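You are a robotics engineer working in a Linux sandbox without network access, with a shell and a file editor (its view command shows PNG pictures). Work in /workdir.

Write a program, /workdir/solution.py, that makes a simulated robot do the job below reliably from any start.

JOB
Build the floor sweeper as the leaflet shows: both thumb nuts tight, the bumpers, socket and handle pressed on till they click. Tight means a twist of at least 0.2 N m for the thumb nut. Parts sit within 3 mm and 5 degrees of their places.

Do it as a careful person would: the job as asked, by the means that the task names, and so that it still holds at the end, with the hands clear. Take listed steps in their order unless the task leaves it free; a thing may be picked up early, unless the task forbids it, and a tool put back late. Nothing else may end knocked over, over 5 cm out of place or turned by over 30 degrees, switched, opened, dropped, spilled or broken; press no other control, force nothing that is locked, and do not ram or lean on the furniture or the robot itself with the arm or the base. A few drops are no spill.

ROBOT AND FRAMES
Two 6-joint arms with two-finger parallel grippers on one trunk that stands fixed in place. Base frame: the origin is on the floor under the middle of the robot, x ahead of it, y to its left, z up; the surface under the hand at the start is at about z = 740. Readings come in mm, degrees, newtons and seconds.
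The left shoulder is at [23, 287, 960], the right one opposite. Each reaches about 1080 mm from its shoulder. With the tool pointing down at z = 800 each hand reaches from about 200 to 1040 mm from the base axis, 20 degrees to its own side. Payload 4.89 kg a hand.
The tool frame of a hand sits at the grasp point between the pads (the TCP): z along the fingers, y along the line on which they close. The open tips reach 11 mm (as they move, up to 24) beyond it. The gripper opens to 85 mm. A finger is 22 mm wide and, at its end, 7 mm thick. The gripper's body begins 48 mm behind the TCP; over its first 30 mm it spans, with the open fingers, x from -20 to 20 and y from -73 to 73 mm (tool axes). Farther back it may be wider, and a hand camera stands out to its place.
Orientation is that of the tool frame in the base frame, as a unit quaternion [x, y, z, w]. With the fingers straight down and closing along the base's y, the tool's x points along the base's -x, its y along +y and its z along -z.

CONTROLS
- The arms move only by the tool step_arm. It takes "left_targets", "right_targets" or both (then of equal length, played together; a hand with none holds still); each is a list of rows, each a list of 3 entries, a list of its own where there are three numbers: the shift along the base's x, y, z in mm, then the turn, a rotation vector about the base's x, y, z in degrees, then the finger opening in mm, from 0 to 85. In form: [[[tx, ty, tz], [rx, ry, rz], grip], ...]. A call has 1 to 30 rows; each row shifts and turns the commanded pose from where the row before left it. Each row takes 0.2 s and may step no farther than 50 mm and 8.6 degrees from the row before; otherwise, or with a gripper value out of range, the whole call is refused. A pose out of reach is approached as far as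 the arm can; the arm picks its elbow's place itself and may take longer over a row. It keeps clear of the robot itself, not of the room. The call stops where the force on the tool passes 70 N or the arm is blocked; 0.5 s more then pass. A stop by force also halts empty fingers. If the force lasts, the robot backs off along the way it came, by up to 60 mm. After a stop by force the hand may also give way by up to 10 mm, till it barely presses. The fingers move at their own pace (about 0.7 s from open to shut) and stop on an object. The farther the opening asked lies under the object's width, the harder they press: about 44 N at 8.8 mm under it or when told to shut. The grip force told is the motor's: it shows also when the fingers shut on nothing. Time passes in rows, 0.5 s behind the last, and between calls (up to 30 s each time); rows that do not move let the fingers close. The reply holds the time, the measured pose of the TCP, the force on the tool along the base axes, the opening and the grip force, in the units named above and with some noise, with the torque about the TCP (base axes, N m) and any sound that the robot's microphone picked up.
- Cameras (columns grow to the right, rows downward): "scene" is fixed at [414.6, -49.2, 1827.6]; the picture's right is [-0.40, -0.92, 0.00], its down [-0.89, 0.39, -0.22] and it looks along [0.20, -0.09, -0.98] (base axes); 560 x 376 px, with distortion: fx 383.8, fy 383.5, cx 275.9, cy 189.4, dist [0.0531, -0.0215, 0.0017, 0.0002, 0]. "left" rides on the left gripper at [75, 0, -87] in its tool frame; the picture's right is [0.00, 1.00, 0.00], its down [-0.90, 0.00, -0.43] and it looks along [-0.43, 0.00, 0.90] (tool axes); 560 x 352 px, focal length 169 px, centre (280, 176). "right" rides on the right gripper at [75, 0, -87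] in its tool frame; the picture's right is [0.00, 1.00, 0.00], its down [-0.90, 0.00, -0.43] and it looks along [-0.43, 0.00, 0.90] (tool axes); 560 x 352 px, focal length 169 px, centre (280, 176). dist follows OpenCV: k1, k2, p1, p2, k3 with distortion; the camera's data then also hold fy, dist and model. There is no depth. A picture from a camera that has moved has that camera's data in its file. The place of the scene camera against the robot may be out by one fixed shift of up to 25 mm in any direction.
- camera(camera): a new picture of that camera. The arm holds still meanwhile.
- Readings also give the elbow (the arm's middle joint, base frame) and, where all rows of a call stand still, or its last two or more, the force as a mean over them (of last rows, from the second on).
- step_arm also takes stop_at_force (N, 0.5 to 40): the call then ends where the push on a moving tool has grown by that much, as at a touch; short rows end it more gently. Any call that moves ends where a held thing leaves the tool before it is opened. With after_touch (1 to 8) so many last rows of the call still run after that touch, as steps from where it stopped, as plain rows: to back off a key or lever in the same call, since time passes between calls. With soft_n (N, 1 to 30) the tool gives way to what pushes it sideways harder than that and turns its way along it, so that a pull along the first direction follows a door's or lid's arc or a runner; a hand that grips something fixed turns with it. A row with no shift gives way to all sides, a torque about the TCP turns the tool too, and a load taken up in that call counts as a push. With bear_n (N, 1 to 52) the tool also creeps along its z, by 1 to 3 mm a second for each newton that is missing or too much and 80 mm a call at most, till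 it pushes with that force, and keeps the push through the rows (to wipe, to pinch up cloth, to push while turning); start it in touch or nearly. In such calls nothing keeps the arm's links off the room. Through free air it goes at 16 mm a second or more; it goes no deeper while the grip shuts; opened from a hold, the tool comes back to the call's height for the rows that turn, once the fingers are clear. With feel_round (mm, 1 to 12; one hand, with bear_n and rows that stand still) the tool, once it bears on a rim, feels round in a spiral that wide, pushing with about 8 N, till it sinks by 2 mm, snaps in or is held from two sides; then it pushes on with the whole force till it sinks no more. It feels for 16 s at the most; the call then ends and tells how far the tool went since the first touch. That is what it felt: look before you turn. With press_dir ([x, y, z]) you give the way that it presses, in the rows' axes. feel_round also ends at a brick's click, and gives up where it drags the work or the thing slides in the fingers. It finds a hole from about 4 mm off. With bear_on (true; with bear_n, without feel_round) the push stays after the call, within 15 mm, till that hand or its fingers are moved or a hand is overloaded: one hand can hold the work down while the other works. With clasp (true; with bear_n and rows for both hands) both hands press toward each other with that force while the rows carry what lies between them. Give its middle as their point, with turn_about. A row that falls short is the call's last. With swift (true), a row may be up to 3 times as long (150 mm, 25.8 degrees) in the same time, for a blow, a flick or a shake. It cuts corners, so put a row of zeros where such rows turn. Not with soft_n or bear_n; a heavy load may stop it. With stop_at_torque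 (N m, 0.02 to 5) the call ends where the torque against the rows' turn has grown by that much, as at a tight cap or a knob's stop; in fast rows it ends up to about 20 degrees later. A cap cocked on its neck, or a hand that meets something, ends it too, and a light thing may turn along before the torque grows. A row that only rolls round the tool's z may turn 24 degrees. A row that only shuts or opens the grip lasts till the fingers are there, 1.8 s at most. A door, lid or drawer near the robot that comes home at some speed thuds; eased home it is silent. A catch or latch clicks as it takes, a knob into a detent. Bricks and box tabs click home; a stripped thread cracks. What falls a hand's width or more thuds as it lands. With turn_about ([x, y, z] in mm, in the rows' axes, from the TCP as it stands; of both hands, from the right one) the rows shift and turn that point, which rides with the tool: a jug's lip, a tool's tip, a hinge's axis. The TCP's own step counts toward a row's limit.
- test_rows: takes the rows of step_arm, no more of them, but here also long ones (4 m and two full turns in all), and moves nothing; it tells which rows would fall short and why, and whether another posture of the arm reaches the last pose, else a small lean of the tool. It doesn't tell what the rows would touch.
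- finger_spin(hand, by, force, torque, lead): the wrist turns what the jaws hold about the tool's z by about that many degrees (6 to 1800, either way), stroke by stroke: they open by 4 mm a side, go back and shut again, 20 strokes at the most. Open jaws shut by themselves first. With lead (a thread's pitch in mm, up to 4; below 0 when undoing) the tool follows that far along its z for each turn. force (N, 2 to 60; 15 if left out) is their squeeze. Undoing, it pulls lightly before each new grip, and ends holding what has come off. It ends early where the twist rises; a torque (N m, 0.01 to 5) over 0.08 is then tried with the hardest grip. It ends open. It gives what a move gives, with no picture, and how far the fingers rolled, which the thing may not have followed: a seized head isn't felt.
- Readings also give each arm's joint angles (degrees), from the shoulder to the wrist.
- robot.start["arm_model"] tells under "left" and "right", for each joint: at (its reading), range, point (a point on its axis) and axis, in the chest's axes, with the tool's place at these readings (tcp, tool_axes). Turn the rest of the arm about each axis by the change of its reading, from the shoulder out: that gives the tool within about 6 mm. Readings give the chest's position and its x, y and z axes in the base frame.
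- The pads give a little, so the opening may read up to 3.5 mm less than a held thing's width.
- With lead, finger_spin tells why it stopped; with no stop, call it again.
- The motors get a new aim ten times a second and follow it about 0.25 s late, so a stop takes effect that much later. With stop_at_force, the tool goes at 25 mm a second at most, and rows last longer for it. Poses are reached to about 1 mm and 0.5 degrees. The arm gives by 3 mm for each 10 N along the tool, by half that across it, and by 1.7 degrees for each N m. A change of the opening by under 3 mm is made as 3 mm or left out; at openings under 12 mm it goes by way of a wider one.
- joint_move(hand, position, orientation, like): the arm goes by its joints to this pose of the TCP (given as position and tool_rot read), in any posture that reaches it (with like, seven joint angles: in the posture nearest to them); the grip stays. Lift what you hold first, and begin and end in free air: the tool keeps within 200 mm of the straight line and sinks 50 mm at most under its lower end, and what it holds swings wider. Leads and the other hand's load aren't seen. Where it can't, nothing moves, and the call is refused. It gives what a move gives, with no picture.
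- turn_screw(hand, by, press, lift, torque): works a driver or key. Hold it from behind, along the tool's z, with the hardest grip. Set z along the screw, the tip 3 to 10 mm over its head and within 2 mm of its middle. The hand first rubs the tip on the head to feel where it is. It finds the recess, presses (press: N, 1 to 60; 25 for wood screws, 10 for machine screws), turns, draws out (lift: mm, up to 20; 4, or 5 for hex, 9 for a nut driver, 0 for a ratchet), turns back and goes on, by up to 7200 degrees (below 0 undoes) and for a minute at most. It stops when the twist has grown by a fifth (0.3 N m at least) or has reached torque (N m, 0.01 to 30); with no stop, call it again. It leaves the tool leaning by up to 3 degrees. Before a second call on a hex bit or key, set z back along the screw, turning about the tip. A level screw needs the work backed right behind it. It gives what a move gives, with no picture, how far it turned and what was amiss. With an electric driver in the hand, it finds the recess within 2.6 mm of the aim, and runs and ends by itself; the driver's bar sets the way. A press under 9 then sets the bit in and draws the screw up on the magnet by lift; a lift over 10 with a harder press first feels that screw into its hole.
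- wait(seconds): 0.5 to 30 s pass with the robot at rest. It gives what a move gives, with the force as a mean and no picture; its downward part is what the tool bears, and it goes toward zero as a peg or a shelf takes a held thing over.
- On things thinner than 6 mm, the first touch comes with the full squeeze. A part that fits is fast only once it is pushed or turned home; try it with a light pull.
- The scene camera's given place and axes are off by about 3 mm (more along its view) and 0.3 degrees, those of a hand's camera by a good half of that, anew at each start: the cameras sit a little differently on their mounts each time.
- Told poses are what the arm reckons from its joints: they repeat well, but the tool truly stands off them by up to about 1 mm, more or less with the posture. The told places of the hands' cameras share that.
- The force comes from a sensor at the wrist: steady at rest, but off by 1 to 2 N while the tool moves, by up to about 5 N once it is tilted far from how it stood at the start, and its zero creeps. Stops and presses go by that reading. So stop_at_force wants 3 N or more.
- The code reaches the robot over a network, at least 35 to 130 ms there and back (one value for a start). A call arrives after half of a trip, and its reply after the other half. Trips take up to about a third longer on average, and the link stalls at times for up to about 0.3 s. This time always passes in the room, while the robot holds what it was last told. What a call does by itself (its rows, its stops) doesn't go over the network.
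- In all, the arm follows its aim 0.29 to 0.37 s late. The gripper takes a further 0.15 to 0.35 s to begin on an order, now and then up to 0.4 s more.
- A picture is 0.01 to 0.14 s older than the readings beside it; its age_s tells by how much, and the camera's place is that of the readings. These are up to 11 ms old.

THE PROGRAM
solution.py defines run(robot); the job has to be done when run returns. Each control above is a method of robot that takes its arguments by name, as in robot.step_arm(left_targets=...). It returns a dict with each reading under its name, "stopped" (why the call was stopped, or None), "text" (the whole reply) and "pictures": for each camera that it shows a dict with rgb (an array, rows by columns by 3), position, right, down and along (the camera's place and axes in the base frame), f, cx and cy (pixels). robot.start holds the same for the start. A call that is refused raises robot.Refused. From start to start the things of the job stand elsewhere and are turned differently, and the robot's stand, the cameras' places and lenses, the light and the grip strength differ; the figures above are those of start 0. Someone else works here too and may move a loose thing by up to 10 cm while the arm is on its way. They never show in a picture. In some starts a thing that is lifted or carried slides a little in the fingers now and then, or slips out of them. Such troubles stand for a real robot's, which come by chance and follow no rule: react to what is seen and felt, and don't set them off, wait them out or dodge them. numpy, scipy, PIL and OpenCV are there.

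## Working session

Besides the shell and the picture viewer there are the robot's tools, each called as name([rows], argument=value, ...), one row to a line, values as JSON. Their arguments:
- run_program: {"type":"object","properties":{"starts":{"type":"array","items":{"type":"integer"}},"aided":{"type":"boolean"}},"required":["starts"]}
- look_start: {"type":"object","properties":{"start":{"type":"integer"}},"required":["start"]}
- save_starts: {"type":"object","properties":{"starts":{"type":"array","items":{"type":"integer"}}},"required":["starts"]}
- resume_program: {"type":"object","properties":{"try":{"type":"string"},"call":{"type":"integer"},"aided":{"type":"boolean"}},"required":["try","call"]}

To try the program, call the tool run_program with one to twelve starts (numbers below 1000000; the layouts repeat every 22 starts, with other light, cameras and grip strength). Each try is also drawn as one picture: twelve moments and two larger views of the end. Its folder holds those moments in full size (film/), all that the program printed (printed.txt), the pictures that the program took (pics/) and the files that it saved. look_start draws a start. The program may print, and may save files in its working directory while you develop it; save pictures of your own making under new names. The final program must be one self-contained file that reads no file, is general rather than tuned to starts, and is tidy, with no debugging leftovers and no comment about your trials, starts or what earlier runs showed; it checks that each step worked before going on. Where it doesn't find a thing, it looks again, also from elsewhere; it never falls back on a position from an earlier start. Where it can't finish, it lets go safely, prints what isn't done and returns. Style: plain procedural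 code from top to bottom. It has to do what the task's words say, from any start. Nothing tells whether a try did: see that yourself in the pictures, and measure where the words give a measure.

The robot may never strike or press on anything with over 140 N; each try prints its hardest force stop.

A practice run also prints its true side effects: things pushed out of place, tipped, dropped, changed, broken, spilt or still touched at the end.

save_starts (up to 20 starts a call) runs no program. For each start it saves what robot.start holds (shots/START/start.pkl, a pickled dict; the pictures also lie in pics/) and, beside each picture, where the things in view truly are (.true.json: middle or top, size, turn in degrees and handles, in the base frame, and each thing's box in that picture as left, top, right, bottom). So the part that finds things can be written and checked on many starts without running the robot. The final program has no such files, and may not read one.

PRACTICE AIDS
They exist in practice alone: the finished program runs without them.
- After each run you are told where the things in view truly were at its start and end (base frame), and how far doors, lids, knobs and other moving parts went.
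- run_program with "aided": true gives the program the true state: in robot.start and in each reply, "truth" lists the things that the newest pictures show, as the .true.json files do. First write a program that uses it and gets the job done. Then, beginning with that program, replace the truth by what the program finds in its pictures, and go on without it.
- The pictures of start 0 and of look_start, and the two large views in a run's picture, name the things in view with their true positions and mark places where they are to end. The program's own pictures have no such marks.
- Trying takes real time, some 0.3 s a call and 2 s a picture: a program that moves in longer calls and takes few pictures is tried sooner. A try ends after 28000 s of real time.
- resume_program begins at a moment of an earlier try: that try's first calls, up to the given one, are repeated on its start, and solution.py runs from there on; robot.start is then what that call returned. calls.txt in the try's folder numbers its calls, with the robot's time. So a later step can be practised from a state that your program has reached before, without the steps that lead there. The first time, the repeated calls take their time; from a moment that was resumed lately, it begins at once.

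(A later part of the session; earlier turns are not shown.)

View /workdir/v/a.png

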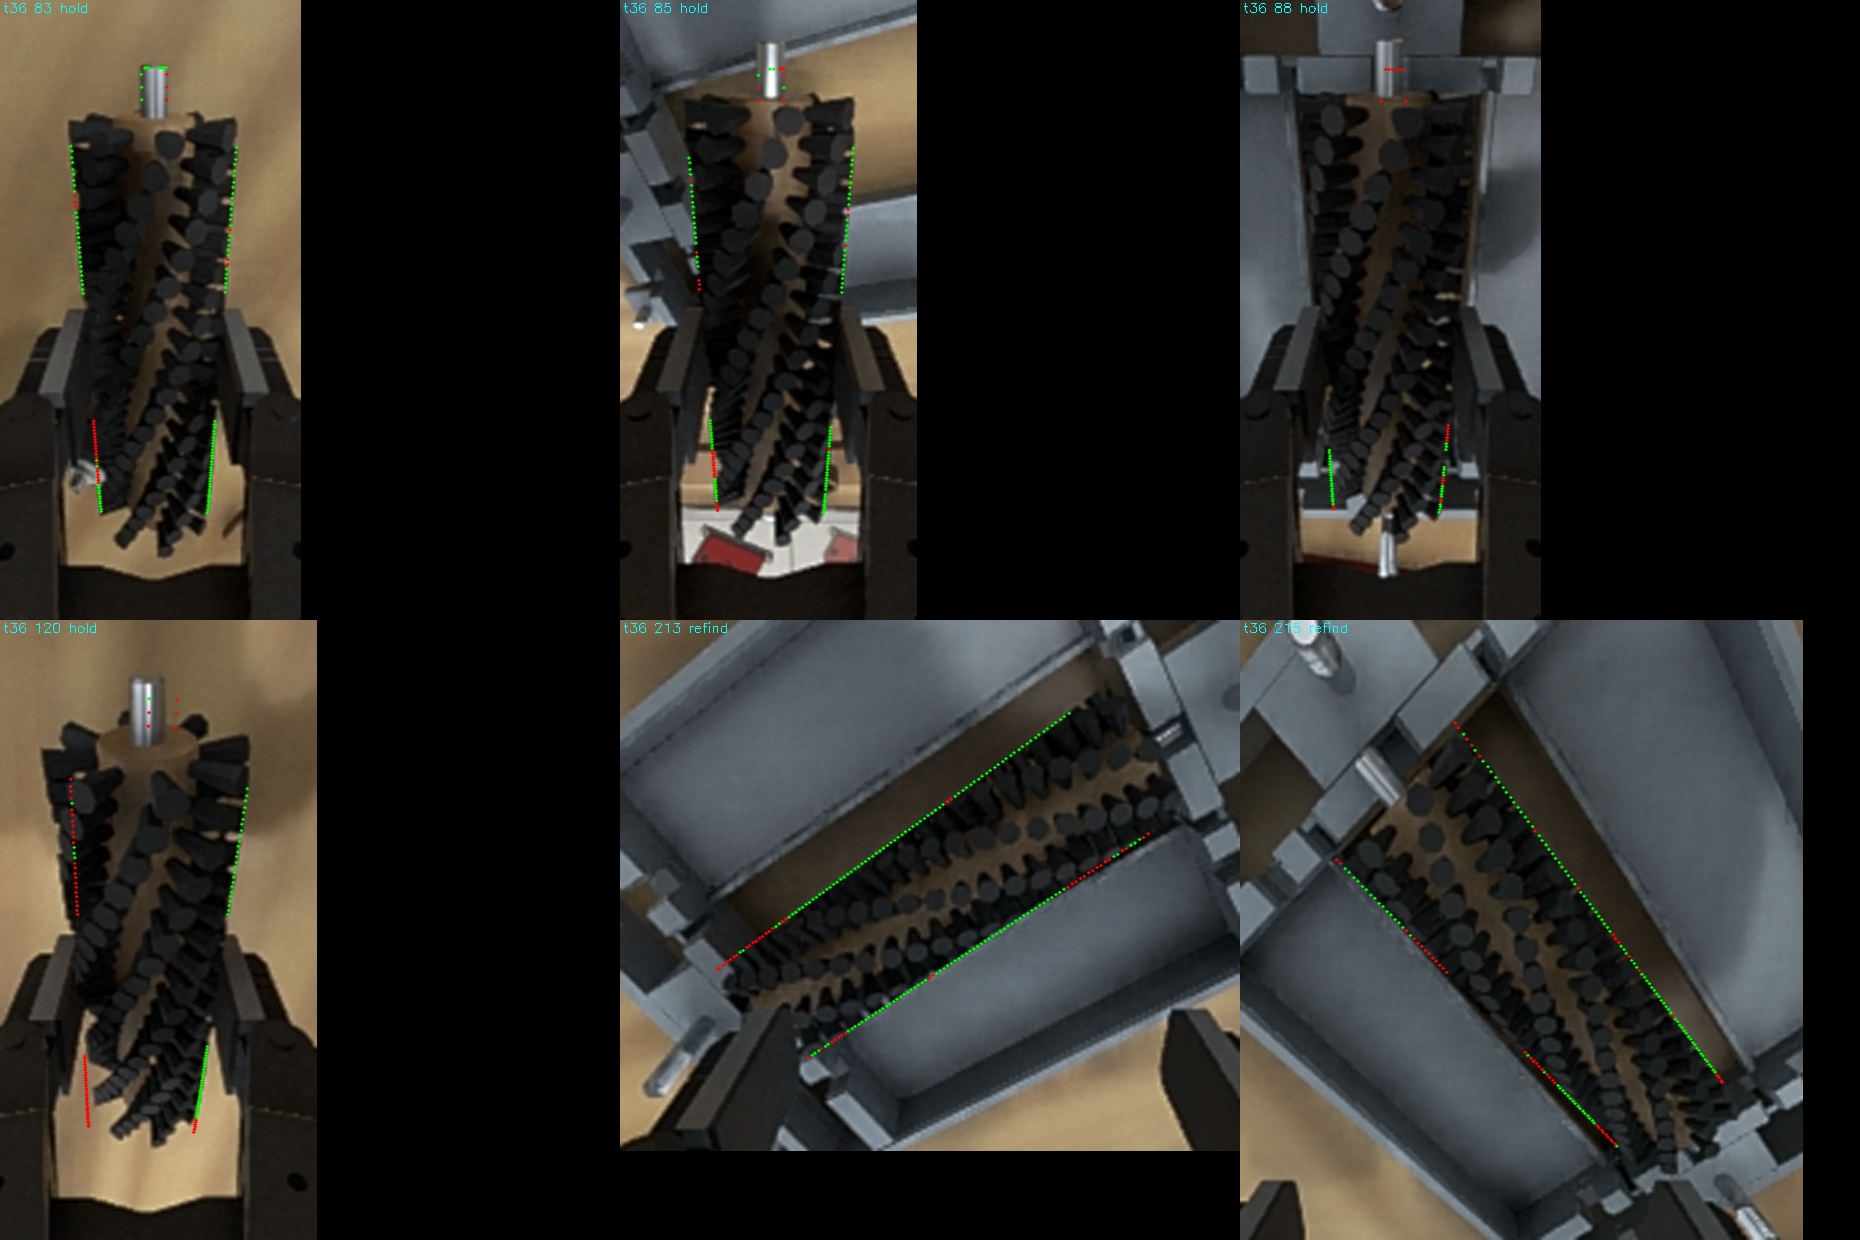

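```bash
cd /workdir && wc -l src/*.py && cat src/00_head.py src/10_solids.py src/15_parts.py
```

```text
   80 src/00_head.py
   71 src/10_solids.py
  106 src/15_parts.py
  323 src/20_vision.py
  307 src/30_world.py
  307 src/40_arms.py
  260 src/50_looking.py
  134 src/60_planning.py
  104 src/70_handling.py
  243 src/80_building.py
   68 src/90_job.py
 2003 total
"""Builds the floor sweeper in the order of its leaflet.

Lengths are in mm and angles in degrees. A pose is a 4 x 4 matrix in the base frame.
Every part has a solid model. The models are fitted to the pictures of the hand cameras,
on the bench and again in the fingers, and the same models keep the hands clear of things.
"""
import functools
import itertools

import cv2
import numpy as np
from scipy import ndimage
from scipy.spatial import ConvexHull
from scipy.spatial.transform import Rotation

HANDS = ("left", "right")
X, Y, Z = np.eye(3)
RANDOM = np.random.default_rng(1)


# ---------------------------------------------------------------- poses

def unit(v):
    return v / (np.linalg.norm(v, axis=-1, keepdims=True) + 1e-12)


def turn(vector):
    return cv2.Rodrigues(np.radians(np.asarray(vector, float)))[0]


def turn_of(rotation):
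    return Rotation.from_matrix(rotation).as_rotvec(degrees=True)


def turn_onto(a, b):
    """The smallest rotation that takes direction a to direction b."""
    axis = np.cross(a, b)
    if np.linalg.norm(axis) < 1e-6:
        axis = np.cross(a, X if abs(a[0]) < 0.9 else Y)
    return turn(unit(axis) * angle(a, b))


def angle(a, b):
    return float(np.degrees(np.arccos(np.clip(unit(a) @ unit(b), -1, 1))))


def pose(place=(0, 0, 0), rotation=None):
    result = np.eye(4)
    result[:3, 3] = place
    if rotation is not None:
        result[:3, :3] = rotation
    return result


def inverse(p):
    return pose(-p[:3, :3].T @ p[:3, 3], p[:3, :3].T)


def apply(p, points):
    return np.asarray(points, float) @ p[:3, :3].T + p[:3, 3]


def shifted(p, by):
    return pose(p[:3, 3] + by, p[:3, :3])


def apart(a, b):
    """Distance and angle between two poses."""
    cosine = (np.sum(a[:3, :3] * b[:3, :3]) - 1) / 2
    return float(np.linalg.norm(a[:3, 3] - b[:3, 3])), float(np.degrees(np.arccos(np.clip(cosine, -1, 1))))


def heading(v):
    return float(np.degrees(np.arctan2(v[1], v[0])))


def levelled(p, height):
    return pose([*p[:2, 3], height], turn(Z * heading(p[:3, 0])))


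# ---------------------------------------------------------------- solid models

BENCH, DARK, WHITE, GREY, YELLOW, BLUE, RED, GREEN, BRISTLE, STEEL, HIDDEN = range(11)
NOTHING = -1


def box(xs, ys, zs, paint):
    return np.array(list(itertools.product(xs, ys, zs)), float), paint


def lathe(profile, paint, at=(0, 0), sides=24):
    """A convex solid turned about z, from (radius, height) pairs."""
    around = (np.arange(sides) + 0.5) * 2 * np.pi / sides
    grow = 2 / (1 + np.cos(np.pi / sides))
    return np.array([[at[0] + grow * r * np.cos(a), at[1] + grow * r * np.sin(a), z]
                     for r, z in profile for a in around]), paint


def model(solids, spacing=2.0, least=1):
    """The face planes of convex solids, with sample points along their edges and on their skin."""
    planes, first, edges, facets = [], [], [], []
    for corners, paint in solids:
        hull = ConvexHull(corners)
        first.append(len(planes))
        planes.extend(np.unique(hull.equations.round(5), axis=0))
        facets.extend((corners[three], plane[:3], paint) for three, plane in zip(hull.simplices, hull.equations))
        for i, j in np.argwhere(hull.neighbors > np.arange(len(hull.simplices))[:, None]):
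            one, two = hull.equations[i, :3], hull.equations[hull.neighbors[i, j], :3]
            if one @ two < 0.9999:
                a, b = corners[np.delete(hull.simplices[i], j)]
                count = max(least, round(np.linalg.norm(b - a) / spacing))
                edges.extend([a + (b - a) * (k + 0.5) / count, unit(b - a), one, two] for k in range(count))
    edges, corners = np.array(edges).reshape(-1, 4, 3), np.vstack([c for c, _ in solids])
    middle = (corners.min(axis=0) + corners.max(axis=0)) / 2
    shape = {"solids": solids, "planes": np.array(planes), "first": np.array(first), "corners": corners,
             "paint": np.array([paint for _, paint in solids]), "middle": middle,
             "half": corners.max(axis=0) - middle, "radius": np.linalg.norm(corners - middle, axis=1).max(),
             "point": edges[:, 0], "tangent": edges[:, 1], "one": edges[:, 2], "two": edges[:, 3]}
    triangles, normals, colours = (np.array(column) for column in zip(*facets))
    area = np.linalg.norm(np.cross(triangles[:, 1] - triangles[:, 0], triangles[:, 2] - triangles[:, 0]), axis=1)
    chosen = RANDOM.choice(len(area), 1500, p=area / area.sum())
    skin = np.einsum("nk,nkj->nj", RANDOM.dirichlet([1, 1, 1], len(chosen)), triangles[chosen])
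    outside = np.flatnonzero(distance_to(shape, skin + 0.03 * normals[chosen]) > 0)[:400]
    shape.update(skin=skin[outside], skin_normal=normals[chosen[outside]], skin_paint=colours[chosen[outside]],
                 hull=np.vstack([edges[np.sum(edges[:, 2] * edges[:, 3], axis=1) < 0.9, 0], skin[outside]]))
    return shape


def cast(shape, eye, rays):
    """Depth, paint and surface normal where rays from one eye first meet a model."""
    normals, first = shape["planes"][:, :3].astype(np.float32), shape["first"]
    slope = normals @ rays.T.astype(np.float32)
    slope[np.abs(slope) < 1e-7] = 1e-7
    depth = -(normals @ eye + shape["planes"][:, 3]).astype(np.float32)[:, None] / slope
    enter, leave = np.where(slope < 0, depth, -np.inf), np.where(slope > 0, depth, np.inf)
    best, face, paint = np.full(len(rays), 1e6), np.zeros(len(rays), int), np.full(len(rays), NOTHING)
    for begin, end, colour in zip(first, np.append(first[1:], len(normals)), shape["paint"]):
        near = enter[begin:end].max(axis=0)
        hit = np.flatnonzero((near < leave[begin:end].min(axis=0)) & (near > 0) & (near < best))
        best[hit], paint[hit] = near[hit], colour
        face[hit] = begin + enter[begin:end, hit].argmax(axis=0)
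    return best, paint, np.where(paint[:, None] == NOTHING, 0, normals[face])


def distance_to(shape, points):
    """A lower bound of the distance from each point to a model, below zero inside it."""
    height = shape["planes"][:, :3].astype(np.float32) @ points.T.astype(np.float32)
    height += shape["planes"][:, 3:].astype(np.float32)
    return np.min([solid.max(axis=0) for solid in np.split(height, shape["first"][1:])], axis=0)


# ---------------------------------------------------------------- the parts

STUD_X, STUD_TOP, WALL_TOP = 85.6, 57.0, 26.6
PIN_X, PIN_Y, PIN_TOP, EAR_TOP = 116.0, -64.0, 21.0, 9.0
COVER_TOP, BOSS_TOP = 16.0, 35.0
BOARD_TOP = 8.0


def chassis_solids():
    """The chassis: x along the roller, the ears toward -y, z from the bench."""
    solids, wall = [], (5, WALL_TOP)
    for s in (-1, 1):
        inner, outer = (s * 65.9, s * 74.1), (s * 93.7, s * 99)
        solids += [box((-99, 99), (s * 71, s * 75), wall, GREY),
                   box((-66, 66), (s * 27.3, s * 71), (5, 7), GREY),
                   box((-66, 66), (s * 27.3, s * 29.5), (5, 12.8), GREY),
                   box((s * 74.1, s * 93.7), (-17, 17), wall, GREY),
                   box((s * 99, s * 124), (-74.8, -53.5), (5, EAR_TOP), GREY),
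                   box(outer, (-71, 71), (5, 17), GREY),
                   box(outer, (-36.2, 36.2), wall, GREY),
                   box(inner, (-22.3, 22.3), (5, 16.5), GREY),
                   lathe([(2.9, WALL_TOP), (2.9, STUD_TOP - 1), (2.1, STUD_TOP)], STEEL, (s * STUD_X, 0), 10),
                   lathe([(2.5, EAR_TOP), (2.5, PIN_TOP)], STEEL, (s * PIN_X, PIN_Y), 10)]
        for t in (-1, 1):
            solids += [box(outer, (t * 43.8, t * 71), wall, GREY),
                       box(inner, (t * 43.8, t * 71), wall, GREY),
                       box(inner, (t * 27.8, t * 36.2), wall, GREY),
                       box(inner, (t * 27.8, t * 71), (5, 17), GREY),
                       box(inner, (t * 4.1, t * 22.3), wall, GREY)]
    return solids


def pan_solids():
    solids = [box((-61.5, 61.5), (-16, 16), (0, 2), BLUE), box((-15.7, 15.7), (-3, 3), (2, 32), BLUE)]
    levels = ((61.5, 16.0, 0), (63.7, 18.2, 20))
    for s in (-1, 1):
        solids.append((np.array([[t * x, s * (y - inset), z] for x, y, z in levels
                                 for t in (-1, 1) for inset in (0, 2.2)]), BLUE))
        solids.append((np.array([[s * (x - inset), t * y, z] for x, y, z in levels
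                                 for t in (-1, 1) for inset in (0, 2.2)]), BLUE))
    return solids


def rack_solids():
    """The board that holds the combs and the handle: x from the first comb toward the second."""
    solids = [box((-84, 201), (-90, 90), (0, 8), BENCH), lathe([(10.5, 8), (10.5, 30)], BENCH, (166, -66), 12)]
    forks = [(-60, y) for y in (-70, 70)] + [(x, y) for x in (107, 167) for y in (-17, 6, 44, 67)]
    solids += [box((x + s * 2, x + s * 5), (y - 10, y + 10), (8, 18), BENCH)
               for x in (0, 47) for y in (-47, 47) for s in (-1, 1)]
    return solids + [box((x - 7, x + 7), (y - 2.5, y + 2.5), (8, 33), BENCH) for x, y in forks]


SHAPES = {
    "chassis": model(chassis_solids(), 3.0),
    "roller": model([lathe([(18.3, -59), (18.3, 59)], BRISTLE), lathe([(18.2, -63), (18.2, 63)], HIDDEN)]
                    + [lathe([(2.6, s * 63), (2.6, s * 73)], GREY, sides=10) for s in (-1, 1)], 2.5, 2),
    "wheel": model([lathe([(17, -6.2), (19, -4.3), (19, 4.3), (17, 6.2)], DARK),
                    lathe([(13.4, -6.3), (13.4, 6.3)], WHITE), lathe([(6.5, -8.4), (6.5, 8.4)], WHITE, sides=12),
                    lathe([(2.75, -14.7), (2.75, 14.7)], STEEL, sides=10)]),
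    "comb": model([box((-71.3, 71.3), (-1.5, 1.5), (-3, 13), YELLOW), box((-62, 62), (-1.5, 1.5), (-13, -3), HIDDEN)]
                  + [box((s * 62, s * 71.3), (-1.5, 1.5), (-13, -3), YELLOW) for s in (-1, 1)], 3.0, 5),
    "pan": model(pan_solids()),
    "cover": model([box((-98.6, 98.6), (-74.6, 74.6), (0, COVER_TOP), RED),
                    lathe([(15.7, 1), (15.7, BOSS_TOP)], RED), lathe([(9.6, 1), (9.6, BOSS_TOP + 0.1)], STEEL)]
                   + [lathe([(4, 1), (4, COVER_TOP + 0.1)], STEEL, (s * STUD_X, 0), 12) for s in (-1, 1)], 2.5),
    "nut": model([lathe([(13.4, -3.5), (13.4, 7.5)], DARK), lathe([(8, -7.5), (8, 0)], DARK),
                  lathe([(2.9, -7.6), (2.9, 7.6)], STEEL, sides=12)]),
    "bumper": model([lathe([(13.6, -7), (13.6, 7)], WHITE), lathe([(3.1, -7.1), (3.1, 7.1)], STEEL, sides=12)]),
    "socket": model([lathe([(12.1, -5), (12.1, 23)], GREEN), lathe([(6.9, -23), (7.9, -21.5), (7.9, 0)], GREEN),
                     lathe([(8, 0), (8, 23.1)], STEEL)]),
    "handle": model([lathe([(11.2, 132), (11.2, 204.3), (7.4, 210.4)], DARK), lathe([(8, 30), (8, 140)], STEEL),
                     lathe([(7, 0), (8, 1.5), (8, 30)], HIDDEN)]),
    "rack": model(rack_solids(), 4.0),
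    "leaflet": model([(np.array([[x + back, y, z] for x, z in ((0, 0), (127, 285)) for back in (0, 3)
                                 for y in (-210, 210)]), WHITE),
                      (np.array([[x, y, z] for x, z in ((3, 0), (190, 0), (115, 250)) for y in (-150, 150)]), HIDDEN),
                      box((3, 190), (-210, 210), (0, 1), HIDDEN)], 8.0),
    "strip": model([box((-125, 125), (-23.5, 23.5), (0, 8), BENCH), lathe([(11, 8), (11, 20)], BENCH, sides=12)]
                   + [lathe([(2.2, 8), (2.2, 17)], BENCH, (x, 0), 8) for x in (-104, -52, 52, 104)], 3.0),
}
ROUND = ("roller", "wheel", "nut", "bumper", "socket", "handle")
COUNTS = {"chassis": 1, "cover": 1, "pan": 2, "comb": 2, "handle": 1, "roller": 1, "socket": 1,
          "wheel": 4, "nut": 2, "bumper": 2}


def tip_of(gap):
    """How far the finger tips reach beyond the TCP: the fingers swing on links."""
    return float(np.sqrt(57.5 ** 2 - (gap / 2 - 5.5) ** 2) - 33.2)


@functools.cache
def fingers_model(gap):
    """The pads, links and palm in the tool frame."""
    half, tip = gap / 2, tip_of(gap)
    solids = [box((-20, 20), (-36, 36), (-70, -52), HIDDEN), box((-34, 34), (-36, 36), (-90, -66), HIDDEN)]
    sections = ((11, [(half, tip), (half + 7.5, tip), (half, tip - 38), (half + 7.5, tip - 38)]),
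                (8, [(half + 5, tip - 6), (half + 11, tip - 8), (half + 14, tip - 40), (half + 5, tip - 40)]),
                (19.5, [(half + 1, tip - 46), (half + 6, tip - 41), (half + 13, tip - 43), (half + 15, tip - 49),
                        (21, -66), (6, -66)]),
                (14, [(half + 8, tip - 43), (half + 29, tip - 47), (half + 33, tip - 55), (half / 2 + 50, -68),
                      (21, -68)]))
    for s, (wide, corners) in itertools.product((-1, 1), sections):
        solids.append((np.array([[x, s * y, z] for x in (-wide, wide) for y, z in corners]), HIDDEN))
    return model(solids)
```

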